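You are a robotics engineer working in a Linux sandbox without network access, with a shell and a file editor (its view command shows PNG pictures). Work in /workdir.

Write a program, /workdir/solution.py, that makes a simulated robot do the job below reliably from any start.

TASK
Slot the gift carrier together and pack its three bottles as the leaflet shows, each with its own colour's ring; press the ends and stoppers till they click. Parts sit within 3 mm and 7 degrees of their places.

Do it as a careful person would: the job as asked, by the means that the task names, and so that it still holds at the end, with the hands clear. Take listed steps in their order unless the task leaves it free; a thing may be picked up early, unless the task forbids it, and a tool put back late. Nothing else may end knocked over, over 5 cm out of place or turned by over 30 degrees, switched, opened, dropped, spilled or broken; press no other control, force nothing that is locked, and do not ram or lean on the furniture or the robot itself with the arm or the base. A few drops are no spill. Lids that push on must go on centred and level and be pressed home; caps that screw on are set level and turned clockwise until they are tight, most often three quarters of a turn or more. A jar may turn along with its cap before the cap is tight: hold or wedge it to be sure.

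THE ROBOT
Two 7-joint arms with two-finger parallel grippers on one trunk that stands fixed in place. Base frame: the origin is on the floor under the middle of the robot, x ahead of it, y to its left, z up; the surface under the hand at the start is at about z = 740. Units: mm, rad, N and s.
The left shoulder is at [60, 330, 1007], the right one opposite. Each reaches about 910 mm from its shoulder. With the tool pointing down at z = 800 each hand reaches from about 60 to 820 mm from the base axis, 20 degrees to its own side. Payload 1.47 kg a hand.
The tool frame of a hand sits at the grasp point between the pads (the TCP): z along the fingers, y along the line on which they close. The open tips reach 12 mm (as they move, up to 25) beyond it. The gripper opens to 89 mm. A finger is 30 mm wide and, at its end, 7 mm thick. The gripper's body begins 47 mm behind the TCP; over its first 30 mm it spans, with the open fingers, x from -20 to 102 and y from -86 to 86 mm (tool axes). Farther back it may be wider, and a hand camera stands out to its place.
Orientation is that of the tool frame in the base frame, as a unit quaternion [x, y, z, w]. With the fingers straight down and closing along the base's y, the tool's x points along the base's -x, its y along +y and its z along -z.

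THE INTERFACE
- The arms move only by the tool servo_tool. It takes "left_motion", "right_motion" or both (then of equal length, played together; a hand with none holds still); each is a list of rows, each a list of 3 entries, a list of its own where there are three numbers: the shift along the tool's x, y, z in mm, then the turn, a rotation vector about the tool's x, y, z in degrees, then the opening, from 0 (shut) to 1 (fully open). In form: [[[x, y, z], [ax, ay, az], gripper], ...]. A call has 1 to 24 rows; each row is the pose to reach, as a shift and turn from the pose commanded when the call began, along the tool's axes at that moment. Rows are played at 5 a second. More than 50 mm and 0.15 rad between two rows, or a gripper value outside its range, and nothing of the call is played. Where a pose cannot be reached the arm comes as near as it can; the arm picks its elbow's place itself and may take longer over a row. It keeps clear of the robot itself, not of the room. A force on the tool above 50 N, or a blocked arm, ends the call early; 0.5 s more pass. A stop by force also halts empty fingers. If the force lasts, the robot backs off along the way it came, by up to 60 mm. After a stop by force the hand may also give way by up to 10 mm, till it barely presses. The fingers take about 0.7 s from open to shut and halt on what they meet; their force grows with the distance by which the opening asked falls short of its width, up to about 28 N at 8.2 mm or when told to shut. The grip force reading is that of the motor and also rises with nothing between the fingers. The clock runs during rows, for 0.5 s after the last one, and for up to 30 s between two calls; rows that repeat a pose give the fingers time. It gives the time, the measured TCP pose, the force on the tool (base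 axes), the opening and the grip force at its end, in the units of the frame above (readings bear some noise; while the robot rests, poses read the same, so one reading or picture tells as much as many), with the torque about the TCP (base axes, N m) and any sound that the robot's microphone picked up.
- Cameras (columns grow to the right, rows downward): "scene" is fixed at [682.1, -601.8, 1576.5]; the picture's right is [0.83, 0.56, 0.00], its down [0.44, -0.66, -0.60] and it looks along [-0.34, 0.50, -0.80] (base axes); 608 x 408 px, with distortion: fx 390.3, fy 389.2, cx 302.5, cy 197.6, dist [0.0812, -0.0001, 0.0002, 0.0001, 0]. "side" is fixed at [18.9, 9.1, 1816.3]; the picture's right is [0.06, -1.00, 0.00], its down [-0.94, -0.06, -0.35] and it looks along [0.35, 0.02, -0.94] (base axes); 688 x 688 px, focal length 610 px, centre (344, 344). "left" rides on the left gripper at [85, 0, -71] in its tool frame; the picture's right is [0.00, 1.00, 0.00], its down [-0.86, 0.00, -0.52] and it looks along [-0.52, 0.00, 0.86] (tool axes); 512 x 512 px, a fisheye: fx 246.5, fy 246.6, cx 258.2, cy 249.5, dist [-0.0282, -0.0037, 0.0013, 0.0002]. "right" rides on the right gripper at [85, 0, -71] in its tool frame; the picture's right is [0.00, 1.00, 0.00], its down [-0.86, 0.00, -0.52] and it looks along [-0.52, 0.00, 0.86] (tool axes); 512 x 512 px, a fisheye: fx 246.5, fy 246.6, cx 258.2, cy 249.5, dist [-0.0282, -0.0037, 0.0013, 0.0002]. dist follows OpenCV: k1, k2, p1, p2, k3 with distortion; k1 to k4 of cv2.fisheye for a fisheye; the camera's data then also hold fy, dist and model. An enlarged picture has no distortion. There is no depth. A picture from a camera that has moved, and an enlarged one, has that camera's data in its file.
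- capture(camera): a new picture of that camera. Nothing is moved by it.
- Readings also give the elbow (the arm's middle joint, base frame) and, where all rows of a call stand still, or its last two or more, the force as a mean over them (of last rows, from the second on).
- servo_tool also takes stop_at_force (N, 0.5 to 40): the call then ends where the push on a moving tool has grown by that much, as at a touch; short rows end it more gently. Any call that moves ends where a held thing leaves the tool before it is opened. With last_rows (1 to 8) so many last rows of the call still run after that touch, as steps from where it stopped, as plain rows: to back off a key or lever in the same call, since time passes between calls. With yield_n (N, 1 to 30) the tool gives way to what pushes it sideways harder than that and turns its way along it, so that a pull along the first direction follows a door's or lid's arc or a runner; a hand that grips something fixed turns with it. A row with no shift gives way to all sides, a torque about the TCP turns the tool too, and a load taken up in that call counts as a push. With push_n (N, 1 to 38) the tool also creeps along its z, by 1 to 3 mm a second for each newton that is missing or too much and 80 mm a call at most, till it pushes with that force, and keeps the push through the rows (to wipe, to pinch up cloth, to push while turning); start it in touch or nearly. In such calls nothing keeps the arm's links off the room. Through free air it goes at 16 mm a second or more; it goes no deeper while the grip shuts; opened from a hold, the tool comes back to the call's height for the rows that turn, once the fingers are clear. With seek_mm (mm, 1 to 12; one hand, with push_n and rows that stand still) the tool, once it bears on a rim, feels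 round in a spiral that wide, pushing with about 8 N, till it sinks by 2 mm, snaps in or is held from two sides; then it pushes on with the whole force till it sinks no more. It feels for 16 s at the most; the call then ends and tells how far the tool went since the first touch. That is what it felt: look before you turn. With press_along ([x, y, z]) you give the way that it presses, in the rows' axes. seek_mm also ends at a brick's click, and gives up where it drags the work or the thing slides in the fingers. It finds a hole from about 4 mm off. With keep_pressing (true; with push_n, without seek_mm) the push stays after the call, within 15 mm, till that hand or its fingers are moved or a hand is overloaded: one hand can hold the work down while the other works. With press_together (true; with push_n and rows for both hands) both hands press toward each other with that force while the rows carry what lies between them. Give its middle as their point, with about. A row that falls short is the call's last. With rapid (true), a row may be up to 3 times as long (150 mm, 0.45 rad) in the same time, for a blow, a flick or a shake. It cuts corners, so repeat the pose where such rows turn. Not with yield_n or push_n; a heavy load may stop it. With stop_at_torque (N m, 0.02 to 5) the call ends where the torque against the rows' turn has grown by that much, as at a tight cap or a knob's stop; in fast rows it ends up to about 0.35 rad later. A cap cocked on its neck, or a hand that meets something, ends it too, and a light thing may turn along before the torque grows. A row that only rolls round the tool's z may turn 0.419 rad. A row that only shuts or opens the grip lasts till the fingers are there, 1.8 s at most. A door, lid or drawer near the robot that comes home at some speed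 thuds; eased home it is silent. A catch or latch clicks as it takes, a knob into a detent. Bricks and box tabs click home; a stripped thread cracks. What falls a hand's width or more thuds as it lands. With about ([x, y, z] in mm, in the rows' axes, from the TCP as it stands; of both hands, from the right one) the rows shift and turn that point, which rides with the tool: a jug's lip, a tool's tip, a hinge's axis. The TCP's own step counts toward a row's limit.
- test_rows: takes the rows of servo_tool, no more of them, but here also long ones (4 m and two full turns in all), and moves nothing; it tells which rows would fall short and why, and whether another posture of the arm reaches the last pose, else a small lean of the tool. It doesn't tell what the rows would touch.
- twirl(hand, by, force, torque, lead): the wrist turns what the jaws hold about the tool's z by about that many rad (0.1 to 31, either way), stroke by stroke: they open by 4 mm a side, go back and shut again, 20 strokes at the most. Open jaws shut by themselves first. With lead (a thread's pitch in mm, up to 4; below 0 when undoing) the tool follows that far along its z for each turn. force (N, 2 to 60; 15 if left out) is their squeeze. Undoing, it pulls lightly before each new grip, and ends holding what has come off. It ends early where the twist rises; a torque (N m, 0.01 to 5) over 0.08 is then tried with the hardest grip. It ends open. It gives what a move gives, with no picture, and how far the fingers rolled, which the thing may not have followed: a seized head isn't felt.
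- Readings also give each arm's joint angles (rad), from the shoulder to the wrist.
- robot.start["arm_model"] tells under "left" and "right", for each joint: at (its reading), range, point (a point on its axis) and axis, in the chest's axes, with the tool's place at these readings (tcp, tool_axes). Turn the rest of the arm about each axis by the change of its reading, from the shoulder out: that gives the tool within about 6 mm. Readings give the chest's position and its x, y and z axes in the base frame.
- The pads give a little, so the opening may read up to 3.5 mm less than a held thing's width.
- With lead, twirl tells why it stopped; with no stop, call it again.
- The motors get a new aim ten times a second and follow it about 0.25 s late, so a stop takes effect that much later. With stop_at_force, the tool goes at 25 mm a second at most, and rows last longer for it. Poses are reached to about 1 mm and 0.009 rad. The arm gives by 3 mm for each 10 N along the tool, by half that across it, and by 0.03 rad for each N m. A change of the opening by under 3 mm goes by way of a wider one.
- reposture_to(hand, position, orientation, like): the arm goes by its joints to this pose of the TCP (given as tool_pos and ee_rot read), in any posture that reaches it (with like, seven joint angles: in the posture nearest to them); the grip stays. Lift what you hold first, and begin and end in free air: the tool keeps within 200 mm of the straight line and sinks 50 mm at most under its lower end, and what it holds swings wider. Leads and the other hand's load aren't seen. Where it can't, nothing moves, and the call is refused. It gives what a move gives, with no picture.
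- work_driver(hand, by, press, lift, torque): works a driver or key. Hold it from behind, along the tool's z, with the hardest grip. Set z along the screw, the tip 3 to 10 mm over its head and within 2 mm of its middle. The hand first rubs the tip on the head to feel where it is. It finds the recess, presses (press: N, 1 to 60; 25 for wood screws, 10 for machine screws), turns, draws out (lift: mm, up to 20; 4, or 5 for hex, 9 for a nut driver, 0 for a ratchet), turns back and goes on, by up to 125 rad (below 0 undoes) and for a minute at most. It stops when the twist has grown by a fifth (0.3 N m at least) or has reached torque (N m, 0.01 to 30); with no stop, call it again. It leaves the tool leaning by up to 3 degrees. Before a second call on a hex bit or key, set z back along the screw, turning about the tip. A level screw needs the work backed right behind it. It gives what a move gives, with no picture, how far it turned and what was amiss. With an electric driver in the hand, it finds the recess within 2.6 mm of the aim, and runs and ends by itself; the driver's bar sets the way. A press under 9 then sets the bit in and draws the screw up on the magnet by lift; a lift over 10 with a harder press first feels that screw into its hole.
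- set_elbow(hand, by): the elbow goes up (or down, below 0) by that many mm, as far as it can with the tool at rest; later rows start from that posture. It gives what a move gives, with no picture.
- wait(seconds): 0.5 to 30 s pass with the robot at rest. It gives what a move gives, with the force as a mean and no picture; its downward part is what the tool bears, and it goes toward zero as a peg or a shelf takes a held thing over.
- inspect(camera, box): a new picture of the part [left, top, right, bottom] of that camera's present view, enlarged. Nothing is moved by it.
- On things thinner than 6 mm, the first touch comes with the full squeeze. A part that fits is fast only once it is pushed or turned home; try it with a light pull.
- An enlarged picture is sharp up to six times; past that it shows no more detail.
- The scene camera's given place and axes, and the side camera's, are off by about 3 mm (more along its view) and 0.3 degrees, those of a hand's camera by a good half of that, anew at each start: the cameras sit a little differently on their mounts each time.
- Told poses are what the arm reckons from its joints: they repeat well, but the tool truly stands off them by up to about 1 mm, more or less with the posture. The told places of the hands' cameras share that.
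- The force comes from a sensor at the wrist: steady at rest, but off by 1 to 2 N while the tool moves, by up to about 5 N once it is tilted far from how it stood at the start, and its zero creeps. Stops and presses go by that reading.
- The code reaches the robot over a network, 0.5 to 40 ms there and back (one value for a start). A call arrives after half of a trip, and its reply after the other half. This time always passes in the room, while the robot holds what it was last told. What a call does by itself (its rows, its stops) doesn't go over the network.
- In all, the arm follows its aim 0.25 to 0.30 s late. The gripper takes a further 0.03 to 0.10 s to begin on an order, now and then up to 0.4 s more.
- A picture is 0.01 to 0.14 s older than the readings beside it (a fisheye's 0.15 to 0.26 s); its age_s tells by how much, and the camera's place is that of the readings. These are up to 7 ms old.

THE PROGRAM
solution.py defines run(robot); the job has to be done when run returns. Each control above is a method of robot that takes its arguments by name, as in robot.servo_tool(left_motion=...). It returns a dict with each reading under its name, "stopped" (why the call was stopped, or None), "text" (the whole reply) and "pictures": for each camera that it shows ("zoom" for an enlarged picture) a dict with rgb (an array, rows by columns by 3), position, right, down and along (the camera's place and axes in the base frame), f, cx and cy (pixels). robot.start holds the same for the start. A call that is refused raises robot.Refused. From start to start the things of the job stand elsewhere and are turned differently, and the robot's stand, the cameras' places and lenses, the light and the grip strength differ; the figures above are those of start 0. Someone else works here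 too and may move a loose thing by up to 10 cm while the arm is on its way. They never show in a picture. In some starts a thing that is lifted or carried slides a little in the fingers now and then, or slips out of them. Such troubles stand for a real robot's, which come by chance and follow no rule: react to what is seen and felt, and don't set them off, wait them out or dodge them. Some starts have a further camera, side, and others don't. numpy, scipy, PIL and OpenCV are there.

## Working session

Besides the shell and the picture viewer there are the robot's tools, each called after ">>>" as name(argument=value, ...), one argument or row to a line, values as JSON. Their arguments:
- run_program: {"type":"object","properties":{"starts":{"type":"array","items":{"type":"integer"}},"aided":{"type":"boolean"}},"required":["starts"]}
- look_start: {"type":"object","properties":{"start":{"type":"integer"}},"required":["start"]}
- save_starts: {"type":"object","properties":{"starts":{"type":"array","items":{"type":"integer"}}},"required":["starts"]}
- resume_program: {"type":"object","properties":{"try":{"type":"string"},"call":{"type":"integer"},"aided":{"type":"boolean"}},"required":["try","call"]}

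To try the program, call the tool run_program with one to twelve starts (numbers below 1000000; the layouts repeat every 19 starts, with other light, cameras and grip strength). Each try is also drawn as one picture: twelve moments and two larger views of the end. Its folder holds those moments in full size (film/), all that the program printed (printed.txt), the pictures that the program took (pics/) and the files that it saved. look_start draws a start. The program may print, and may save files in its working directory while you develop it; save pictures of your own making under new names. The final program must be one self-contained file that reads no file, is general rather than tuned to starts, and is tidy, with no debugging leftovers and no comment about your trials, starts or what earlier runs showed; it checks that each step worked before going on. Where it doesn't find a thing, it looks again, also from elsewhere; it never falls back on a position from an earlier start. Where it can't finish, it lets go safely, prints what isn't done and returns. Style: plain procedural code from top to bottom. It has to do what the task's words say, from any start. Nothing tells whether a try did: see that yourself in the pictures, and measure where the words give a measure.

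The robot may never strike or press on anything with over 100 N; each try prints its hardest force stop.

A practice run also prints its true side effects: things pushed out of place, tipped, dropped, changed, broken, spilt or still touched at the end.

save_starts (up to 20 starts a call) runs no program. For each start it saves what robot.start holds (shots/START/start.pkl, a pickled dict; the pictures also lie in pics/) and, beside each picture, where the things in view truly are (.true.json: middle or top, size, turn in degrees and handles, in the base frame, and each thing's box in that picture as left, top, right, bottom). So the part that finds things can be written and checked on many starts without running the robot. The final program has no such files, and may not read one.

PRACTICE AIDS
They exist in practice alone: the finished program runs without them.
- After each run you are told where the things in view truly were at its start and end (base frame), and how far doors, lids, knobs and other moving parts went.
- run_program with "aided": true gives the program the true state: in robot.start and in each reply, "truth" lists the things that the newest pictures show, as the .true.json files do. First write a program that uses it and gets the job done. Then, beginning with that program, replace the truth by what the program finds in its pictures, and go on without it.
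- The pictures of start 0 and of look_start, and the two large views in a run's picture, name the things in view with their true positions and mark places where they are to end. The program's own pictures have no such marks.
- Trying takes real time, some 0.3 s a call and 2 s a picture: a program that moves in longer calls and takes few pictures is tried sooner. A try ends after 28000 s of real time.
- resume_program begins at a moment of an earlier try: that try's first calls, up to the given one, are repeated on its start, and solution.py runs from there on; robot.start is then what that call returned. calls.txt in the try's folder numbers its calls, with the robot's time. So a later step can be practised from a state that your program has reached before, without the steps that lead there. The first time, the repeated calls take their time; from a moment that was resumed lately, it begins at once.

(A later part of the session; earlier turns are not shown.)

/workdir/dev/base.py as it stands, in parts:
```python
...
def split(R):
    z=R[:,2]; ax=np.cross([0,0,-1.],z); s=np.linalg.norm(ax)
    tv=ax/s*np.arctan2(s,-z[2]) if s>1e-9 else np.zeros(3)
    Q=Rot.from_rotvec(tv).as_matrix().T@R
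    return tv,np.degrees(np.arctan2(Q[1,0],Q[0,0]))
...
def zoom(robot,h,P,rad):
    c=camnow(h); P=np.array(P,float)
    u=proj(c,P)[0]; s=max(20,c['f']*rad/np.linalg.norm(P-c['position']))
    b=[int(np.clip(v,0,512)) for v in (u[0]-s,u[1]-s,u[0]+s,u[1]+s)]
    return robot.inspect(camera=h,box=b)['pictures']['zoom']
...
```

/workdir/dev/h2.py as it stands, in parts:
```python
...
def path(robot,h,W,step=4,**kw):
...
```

View /workdir/v/b.png

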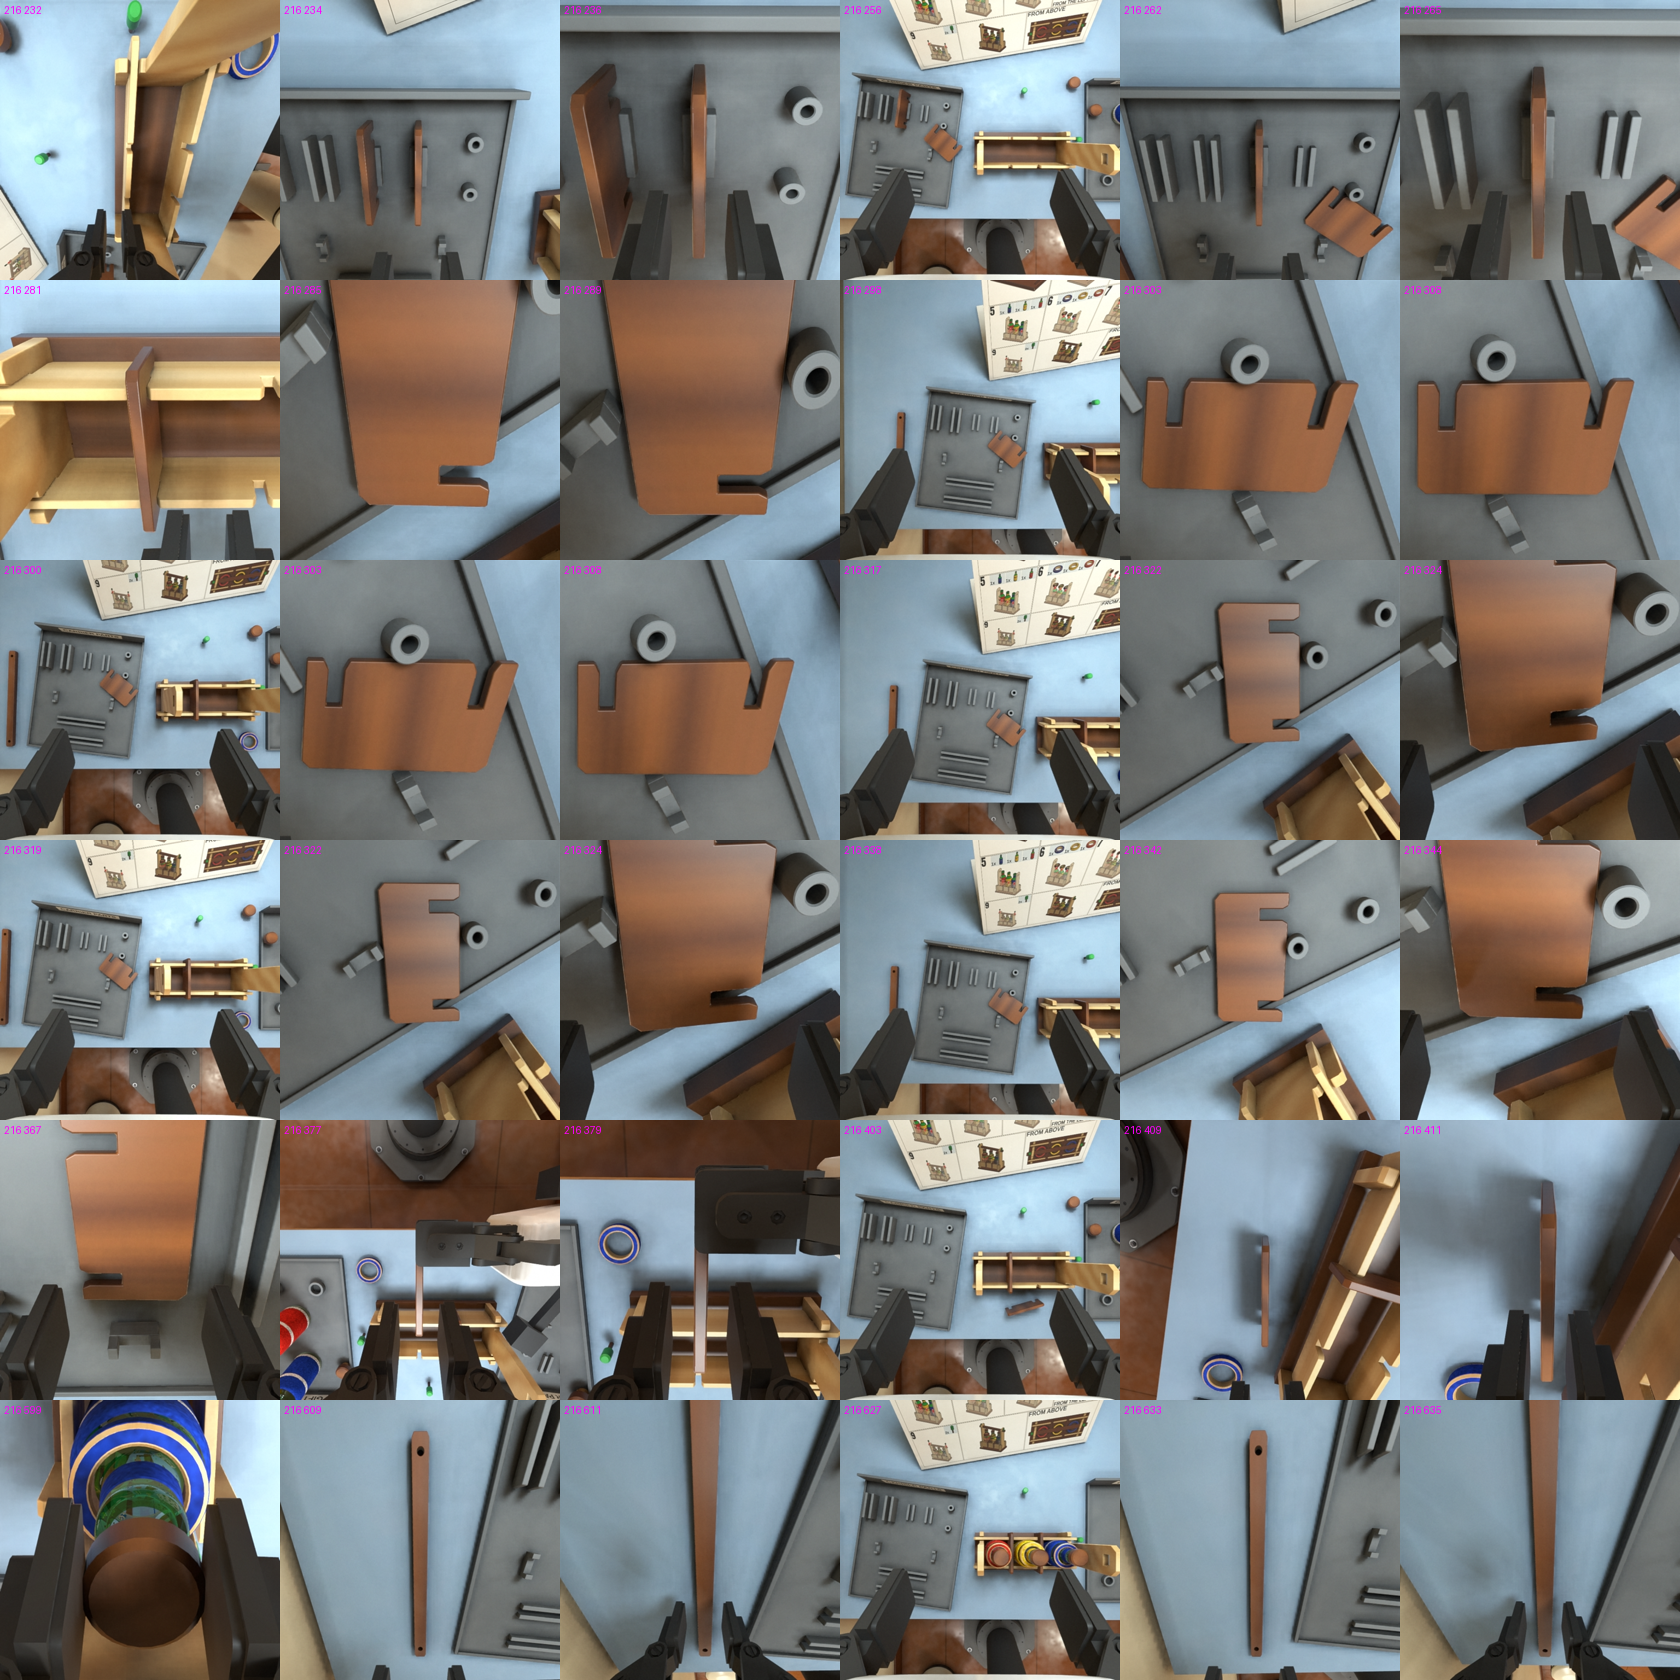

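View /workdir/v/a.png

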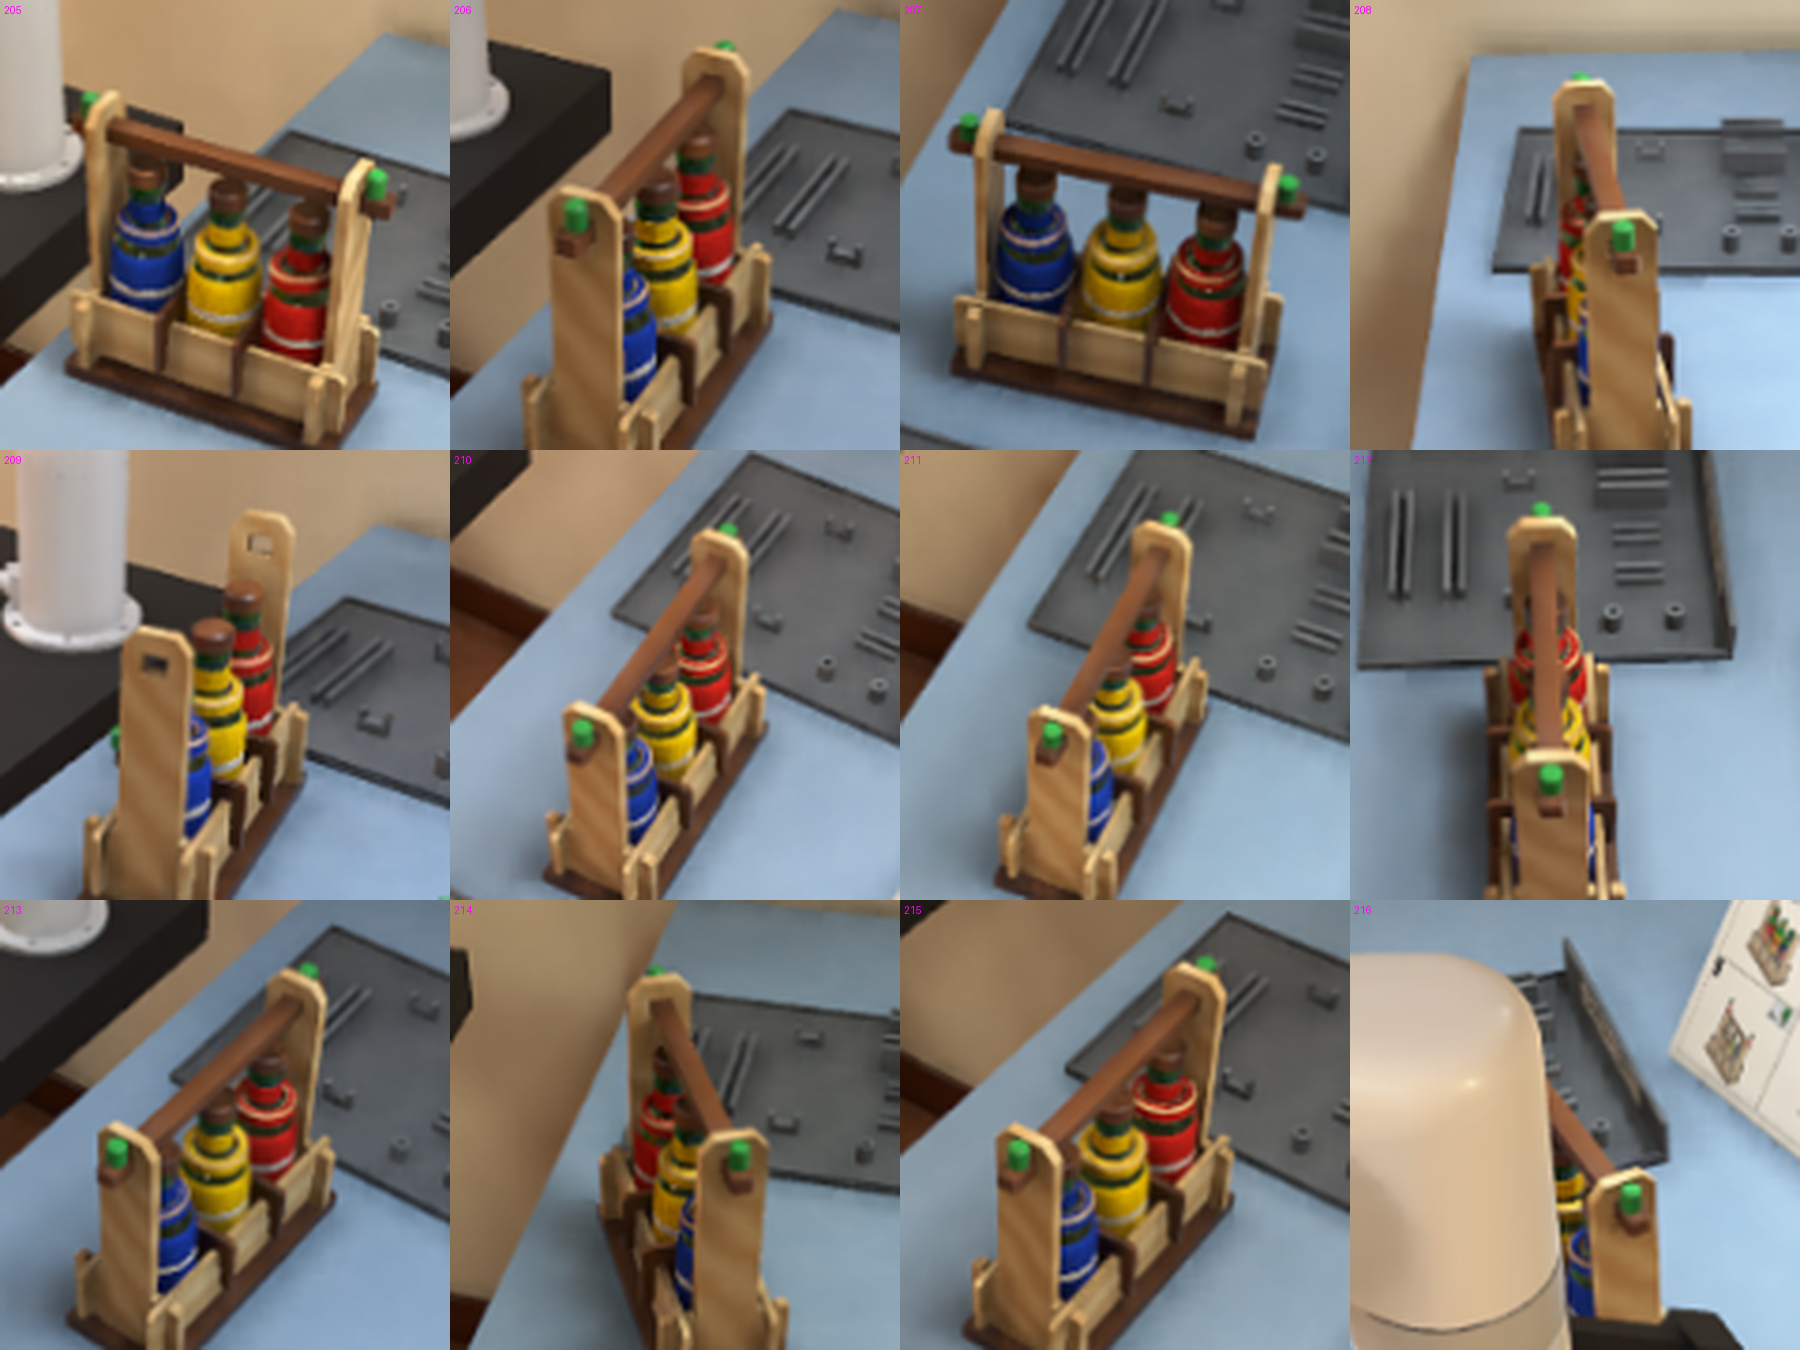

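```bash
cd /workdir; python3 - <<'E'
from PIL import Image, ImageDraw
import glob, os
num=lambda f:int(os.path.basename(f).split('_')[0])
W=225; S=[206,208,210,211,212,213,214,215,216]; N=8
im=Image.new('RGB',(W*N,W*len(S)))
for r,s in enumerate(S):
    F=sorted(glob.glob(f'runs/049_start{s}/pics/*zoom.png'),key=num)[-20:-12]
    for k,f in enumerate(F):
        a=Image.open(f).convert('RGB'); a.thumbnail((W,W)); ImageDraw.Draw(a).text((4,4),f'{s} {num(f)}',fill=(255,0,255)); im.paste(a,(W*k,W*r))
im.save('v/a.png')
E
sed -n '/^def press_home/,/^def feel_length/p' src/f_work.py; sed -n '/^def fit_part/,/^def anchor_for/p' src/f_work.py;  sed -n '/^def stays_in_seat/,$p' src/g_job.py
```

```text
def press_home(cell, hand, home, drop):
    """Takes a part that has entered its seat the rest of the way, but for the drop; True once it is there."""
    thing, down = cell["held"][hand], -home[:3, 2]
    kind, force = thing["kind"], FITS[thing["kind"]][1]
    way = height_over(thing, home) + (-drop if drop else 2.5 + force / 3)
    move(cell, hand, shift(*way * down) @ cell["aim"][hand], stride=4.0, stop_at_force=force)
    log('   home?', round(height_over(thing, home), 1), cell["clicked"])  #dev
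    for force in (10, 14) if kind in ("side", "divider", "bottle") else ():
        if height_over(thing, home) > 2.5 and still_held(cell, hand):
            coax(cell, hand, down, force)
            log('   COAXED', round(height_over(thing, home), 1))  #dev
    return cell["clicked"] or height_over(thing, home) < (1.5 if kind in CLICKING else drop + 2.2 if drop else 9.0)


def feel_length(cell, hand, ground):
def fit_part(cell, hand, anchor, seat, drop):
    """Lowers the held part into its seat on the anchor; True once it is time to let go."""
    thing = cell["held"][hand]
    height, _, mouth = FITS[thing["kind"]]
    for lead in (0.0, 0.0, 1.4, -1.4):
        if thing["kind"] == "end":
            feel_length(cell, hand, anchor["pose"] @ shift(-14 * np.sign(seat[0, 3]), 0, height) @ seat)
        ready = anchor["pose"] @ seat @ shift(z=height + 7) @ thing["grip"]
        if not move(cell, hand, ready, stride=5.0, rest=2, stop_at_force=6):
            move(cell, hand, shift(z=7) @ cell["aim"][hand], rest=2)
        rim = around(carry(anchor["pose"] @ seat, height * UP), 65 if anchor["kind"] == "floor" else 30)
        view = look(cell, hand, np.r_[rim, outline_of(thing)])
        if not sight_carrier(cell, view, 1.0) and not sight_carrier(cell, look(cell, hand), 3.0):
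            break
        if anchor["kind"] == "bottle":
            sighted(cell, [anchor], [view], (0.7, 0.7, 0.4, 0.5, 0.5, 0.05))
        if anchor["kind"] == "bar" and not sighted(cell, [anchor], [view], (1.0, 0.6, 0.5, 0.1, 0.2, 0.3), 0.5):
            break
        sight_held(cell, hand, view)
        if anchor["kind"] == "bar":
            draw_bar(cell, hand, anchor, seat)
        home = anchor["pose"] @ seat
        tip, axes = inverse(thing["grip"])[:3, 3], (home[:3, :3] * [1, 1, -1]).T
        if feel_in(cell, hand, home @ shift(lead, 0, height) @ thing["grip"], tip, axes, mouth, 5):
            if press_home(cell, hand, home, drop):
                return True
            move(cell, hand, shift(z=4) @ cell["aim"][hand])
            way_out = shift(z=height + 7 - height_over(thing, home)) @ cell["aim"][hand]
            if not move(cell, hand, way_out, stride=4.0, stop_at_force=3) and still_held(cell, hand):
                log('   STUCK')  #dev
                press_home(cell, hand, home, drop)
                return True
        if not still_held(cell, hand):
            break
    return False


def anchor_for(cell, kind, seat):
def stays_in_seat(cell, hand, part):
    """Looks at a part that has been let go; where it seems not to be in its seat, looks again from two sides."""
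    move(cell, hand, shift(z=40) @ cell["aim"][hand], rest=2)
    view = look(cell, hand, np.r_[outline_of(part), around(middle_of(part)[0], 60)])
    log('   CHECK', in_sight(cell, part, [view]))  #dev
    if sight_carrier(cell, view, 1.0) and seen_in_seat(cell, part, [view]):
        return True
    return seen_in_seat(cell, part, find_carrier(cell))


def try_step(cell, kind, colour, seat):
    """Fetches a part of that kind and colour and fits it at its seat on the floor; True once it is there."""
    plan, thing = plan_step(cell, kind, colour, seat)
    floor = of_kind(cell["things"], "floor")[0]
    if not plan or face_down(thing):
        make_handy(cell, thing, place_on_carrier(cell["things"], kind, seat))
        return False
    log('STEP', colour, kind, seat[:2, 3], brief(plan), round(time.time() - T0))  #dev
    turned, gate = (inverse(floor["pose"]) @ plan[name] for name in ("seat", "gate"))
    hand = plan["hand"]
    cell["tried"].append(plan)
    if not pick(cell, thing, plan):
        return False
    if not bring_and_fit(cell, hand, plan, turned, gate):
        if cell["held"][hand]:
            free_hand(cell, hand, [floor["pose"] @ turned])
    elif cell["clicked"] or kind == "bar" or stays_in_seat(cell, hand, thing):
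        return True
    else:
        find_again(cell, thing)
    if not any(cell["held"].values()):
        find_carrier(cell)
    for other in of_kind(cell["things"], kind, colour):
        offset = outline_of(other) - outline_of(dict(other, pose=floor["pose"] @ turned))
        if other["state"] == "loose" and kind not in CLICKING and np.abs(offset).max() < 2.5:
            other.update(state="set", seat=turned)
            return True
    return False


def build(cell):
    """Works through the steps; gives up on one that fails again and again, or whose part is nowhere."""
    failures = 0
    while cell["steps"] and failures < 8 and not any(cell["held"].values()):
        kind, colour, seat = cell["steps"][0]
        if not any(thing["state"] == "loose" for thing in of_kind(cell["things"], kind, colour)):
            failures += 4
            search_table(cell, [], kind, lost=True)
        elif cell["rearranged"]:
            cell["rearranged"] = cell["clearings"] < 12 and make_room(cell)
            cell["clearings"] += cell["rearranged"]
        elif try_step(cell, kind, colour, seat):
            failures, cell["tried"], cell["steps"] = 0, [], cell["steps"][1:]
        else:
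            failures += 1
        for hand in HANDS:
            if cell["held"][hand]:
                free_hand(cell, hand)


def faults_of_carrier(cell):
    """Looks the carrier over; gives the parts that are not seen in their places, not even from right beside them."""
    views = find_carrier(cell)
    floor, *parts = built_parts(cell)
    faults = [part for part in parts if not views or not seen_in_seat(cell, part, views, 0.2)]
    for aside in (130, -130):
        if faults:
            views = look_down_at(cell, *carry(floor["pose"], (faults[0]["seat"][0, 3], aside, 0))[:2])
            faults = [part for part in faults if not (in_sight(cell, part, views) and seen_in_seat(cell, part, views))]
            log('FAULTS', [name_of(part) for part in faults])  #dev
    return faults


def leave(cell):
    """Lowers whatever is still in a hand where it came from, lets go, and takes the hands away."""
    for hand in HANDS:
        thing = cell["held"][hand]
        if thing:
            fly(cell, hand, shift(*(thing["rested"] - thing["pose"])[:2, 3]) @ cell["aim"][hand], descend=False)
            fall = outline_of(thing)[:, 2].min() - TABLE
            move(cell, hand, shift(z=-fall) @ cell["aim"][hand], stride=5.0, stop_at_force=3)
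            let_go(cell, hand, "loose")
        park(cell, hand)


def run(robot):
    cell = new_cell(robot)
    try:
        survey(cell)
        for floor in of_kind(cell["things"], "floor"):
            floor["pose"] = floor["pose"] @ turn(z=180 * (floor["pose"][1, 0] < 0))
            build(cell)
        for part in [] if cell["steps"] else faults_of_carrier(cell):
            print("Not seen in its place:", name_of(part))
    except (robot.Refused, ValueError, IndexError) as trouble:
        print("Cannot go on:", trouble)
        import traceback; log('EXC', traceback.format_exc())  #dev
    if cell["steps"]:
        print("Not done:", ", ".join(name_of({"kind": kind, "colour": colour}) for kind, colour, _ in cell["steps"]))
    leave(cell)
    log('END', time.time() - T0)  #dev
```

View /workdir/v/a.png

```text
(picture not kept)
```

```bash
cd /workdir; sed -n '/^def fly/,/^def [a-z_]*(.*$/p' src/e_move.py | head -60; grep -n "^def " src/e_move.py src/d_plan.py; sed -n '/^def bring_and_fit/,/^def stays_in_seat/p' src/g_job.py; sed -n '/^def lift_out/,/^def take_from_front/p' src/f_work.py
```

```text
def fly(cell, hand, goal, descend=True):
    """Takes the hand up, over everything and down to the goal; True if it got there."""
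    maps = room_maps(cell)
    for _ in range(2):
        roll = OUTWARD[hand] * np.degrees(cell["reply"][hand + "_joint angles"][6])
        poses = route(maps, hand, cell["aim"][hand], goal, riding_points(cell, hand), roll)
        if not poses:
            log('   NO ROUTE', hand, goal[:3, 3])  #dev
            return False
        rise = along_path(cell["aim"][hand], poses[:1], 35.0)
        if poses[0][2, 3] > cell["aim"][hand][2, 3] + 3:
            rise += rise[-1:]
        over = along_path(poses[0], poses[1:], 40.0)
        there = poses[-1][2, 3] < goal[2, 3] + 5
        if play(cell, hand, rise + over + [goal if there else poses[-1]] * 2):
            raise_elbow(cell, hand)
            return there or not descend or move(cell, hand, goal, rest=2)
        if cell["held"][hand] and not still_held(cell, hand):
            break
        raise_elbow(cell, hand)
    return False


def park(cell, hand):
src/e_move.py:9:def call(cell, control, **arguments):
src/e_move.py:15:def tool_pose(cell, hand):
src/e_move.py:21:def grip_width(cell, hand):
src/e_move.py:25:def holds_width(cell, hand, width):
src/e_move.py:29:def still_held(cell, hand):
src/e_move.py:33:def follow_hand(cell, hand):
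src/e_move.py:39:def play(cell, hand, poses, **limits):
src/e_move.py:58:def along_path(start, waypoints, stride):
src/e_move.py:71:def move(cell, hand, *waypoints, stride=25.0, rest=1, **limits):
src/e_move.py:76:def set_fingers(cell, hand, opening):
src/e_move.py:81:def riding_points(cell, hand):
src/e_move.py:88:def raise_elbow(cell, hand):
src/e_move.py:95:def fly(cell, hand, goal, descend=True):
src/e_move.py:118:def park(cell, hand):
src/e_move.py:124:def travel(cell, hand, goal, descend=True):
src/e_move.py:136:def view_of(cell, hand, picture):
src/e_move.py:147:def look(cell, hand, points=None):
src/e_move.py:159:def around(point, radius):
src/e_move.py:163:def outline_of(thing):
src/e_move.py:167:def look_down_at(cell, x, y, heading=0.0):
src/e_move.py:177:def views_round(cell, hand, floor):
src/e_move.py:192:def fit_mount(cell, floor, views):
src/e_move.py:202:def true_camera(cell, hand, floor, views):
src/e_move.py:215:def search_table(cell, views, only=None, lost=False):
src/e_move.py:229:def overview(cell, wide):
src/e_move.py:245:def survey(cell):
src/e_move.py:271:def new_cell(robot):
src/d_plan.py:13:def map_cells(points):
src/d_plan.py:17:def room_maps(cell, without=()):
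src/d_plan.py:34:def clearance(maps, points):
src/d_plan.py:40:def hand_points(*widths):
src/d_plan.py:48:def tool_over(point, heading, tilt=0.0):
src/d_plan.py:53:def bearing_from(hand, point):
src/d_plan.py:57:def arm_joints(hand, tool):
src/d_plan.py:71:def arm_points(hand, tool):
src/d_plan.py:83:def height_needed(maps, hand, tool, points):
src/d_plan.py:89:def at_height(pose, height):
src/d_plan.py:93:def station_cost(maps, hand, tool, points):
src/d_plan.py:107:def route(maps, hand, start, goal, points, roll=None, least=-10):
src/d_plan.py:167:def grip_pose(kind, tips, along, tilt):
src/d_plan.py:174:def lying_plate(thing):
src/d_plan.py:178:def lying_grips(kind, showing):
src/d_plan.py:191:def holds_for(kind, lying=False, alongs=None, showing=False):
src/d_plan.py:201:def loaded_points(hold):
src/d_plan.py:205:def rise_cost(maps, hand, tool, points):
src/d_plan.py:210:def cheapest(options):
src/d_plan.py:214:def best_pick(maps, hand, thing, hold):
src/d_plan.py:226:def sliding_cost(maps, hand, home, start, stop, grip, fingers):
src/d_plan.py:231:def best_place(maps, hand, hold, place):
src/d_plan.py:250:def plan_move(cell, thing, place, helper=None):
src/d_plan.py:276:def showing_poses(maps, hand, hold):
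src/d_plan.py:289:def plan_handover(cell, thing, place):
src/d_plan.py:306:def plan_turning(cell, ring):
src/d_plan.py:325:def sticks_out(bar, home):
src/d_plan.py:329:def plan_regrip(cell, bar, home):
src/d_plan.py:345:def can_take(cell, thing):
src/d_plan.py:350:def can_place(cell, kind, place):
src/d_plan.py:357:def room_on_ground(cell, maps, kind, pose):
src/d_plan.py:368:def distance_to_carrier(floor, points):
src/d_plan.py:372:def free_spots(cell, thing, floors):
src/d_plan.py:391:def poses_behind(thing, forward, opening, aside):
src/d_plan.py:408:def plan_push(cell, thing, way, aside=0.0):
src/d_plan.py:423:def lying_after(maps, thing, way):
src/d_plan.py:434:def plan_freeing(cell, thing):
src/d_plan.py:453:def carrier_steps():
src/d_plan.py:467:def place_on_carrier(things, kind, seat):
src/d_plan.py:489:def plan_step(cell, kind, colour, seat):
src/d_plan.py:497:def rehearse(cell):
def bring_and_fit(cell, hand, plan, seat, gate):
    """Takes the held part to the carrier, fits it and lets go; seat and gate are poses on the floor."""
    thing, floor = cell["held"][hand], of_kind(cell["things"], "floor")[0]
    anchor = anchor_for(cell, thing["kind"], seat)
    if thing["kind"] == "bar":
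        return fit_bar(cell, hand, seat, np.sign((inverse(seat) @ gate)[0, 3]))
    done = (fly(cell, hand, floor["pose"] @ gate @ thing["grip"], descend=False)
            and sight_carrier(cell, look(cell, hand, outline_of(floor)), 2.5)
            and move(cell, hand, floor["pose"] @ gate @ thing["grip"])
            and fit_part(cell, hand, anchor, inverse(anchor["seat"]) @ seat, plan["drop"]))
    if done:
        let_go(cell, hand, "set", floor["pose"][:3, :3] @ (gate - seat)[:3, 3] * [1, 1, 0])
        thing.update(seat=seat, pose=anchor["pose"] @ inverse(anchor["seat"]) @ seat)
    return done


def stays_in_seat(cell, hand, part):
def lift_out(cell, hand):
    """Lifts the held thing; a plate that sticks in its holder, so that the tray comes along, is let down again."""
    thing, start = cell["held"][hand], cell["aim"][hand]
    up, in_holder = up_of(thing), thing["kind"] in MOVING_SPOTS and not fallen(thing)
    for rise in (8, 28) if in_holder else (28,):
        move(cell, hand, shift(*rise * up) @ start, stride=5.0, stop_at_force=20)
        if in_holder and thing["unladen"] - cell["reply"][hand + "_force"][2] > 2.8:
            log('   JAMMED', thing["kind"], rise, thing["unladen"])  #dev
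            move(cell, hand, start, stride=3.0, stop_at_force=10)
            let_go(cell, hand, "loose")
            return False
    devheld(cell, hand)  #dev
    return still_held(cell, hand)


def pick(cell, thing, plan):
    """Takes the thing up as planned; True if the plan's hand holds it."""
    if "helper" in plan:
        return hand_over(cell, thing, plan)
    return grasp(cell, thing, plan) and lift_out(cell, plan["hand"])


def take_from_front(cell, hand, ring):
```

```bash
cd /workdir; python3 dev/lint.py; awk 'length>120' solution.py | wc -l; grep -n "#dev\|open(\|log(\|pickle\|truth" solution.py | head; wc -l solution.py; sed -n 1,30p solution.py; sed -n 362,384p runs/049_start209/calls.txt
```

```text
unused top []
move unused set() missing {'rest', 'stride'} shadows set()
0
341:# A colour is a range of log(red / green), log(blue / green) and log brightness, each
359:    logs = np.log(np.concatenate([view["rgb"][::4, ::4].reshape(-1, 3) for view in views]) + 4.0)
367:    logs = np.log(rgb + np.float32(4)) - view["table"].astype(np.float32)
441:        logs = np.log(rgb + np.float32(20))
2440 solution.py
"""Slots the gift carrier together and packs it in the leaflet's order.

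Poses are 4 x 4 matrices in the base frame; lengths are in mm, angles in degrees.
A thing is a dict with its kind, colour, pose and state. Its frame lies at the middle
of its underside, with x along its length and z up.
"""
from functools import lru_cache
from itertools import product

import cv2
import numpy as np
from numpy.linalg import inv as inverse
from scipy import fft
from scipy.ndimage import gaussian_filter
from scipy.spatial.transform import Rotation

TABLE = 740.0
TRAY_FLOOR = 746.0
UP = np.array([0.0, 0.0, 1.0])
HANDS = ("left", "right")
SHOULDER = {"left": np.array([60.0, 330.0, 1007.0]), "right": np.array([60.0, -330.0, 1007.0])}
OUTWARD = {"left": 1.0, "right": -1.0}
BOTTLE_ORDER = ("red", "yellow", "blue")


# ---------------------------------------------------------------- poses

def shift(x=0.0, y=0.0, z=0.0):
    pose = np.eye(4)
    pose[:3, 3] = x, y, z
362 712.8 s servo_tool
363 716.2 s servo_tool
364 716.2 s inspect
365 722.6 s servo_tool
366 722.6 s inspect
367 724.5 s servo_tool
368 726.1 s servo_tool
369 728.1 s servo_tool
370 731.9 s servo_tool
371 734.2 s servo_tool
372 737.7 s servo_tool
373 740.7 s servo_tool
374 740.8 s inspect
375 743.4 s servo_tool
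376 747.7 s servo_tool
377 747.7 s inspect
378 752.8 s servo_tool
379 752.8 s inspect
380 754.9 s servo_tool
381 754.9 s inspect
382 758.9 s servo_tool
383 761.1 s servo_tool
384 761.1 s inspect
```

```bash
cd /workdir; python3 - <<'E'
from PIL import Image, ImageDraw
import numpy as np
S=[205,206,207,208,210,211,212,213,214,215,216]
for n,grp in enumerate([S[:4],S[4:8],S[8:]]):
    im=Image.new('RGB',(1920,1200))
    for k,s in enumerate(grp):
        a=Image.open(f'runs/049_start{s}/film.png').convert('RGB').crop((0,600,640,1000)).resize((960,600),Image.LANCZOS)
        ImageDraw.Draw(a).text((4,4),str(s),fill=(255,0,255)); im.paste(a,(960*(k%2),600*(k//2)))
    im.save(f'v/m{n}.png')
E
```

```text
(no output)
```

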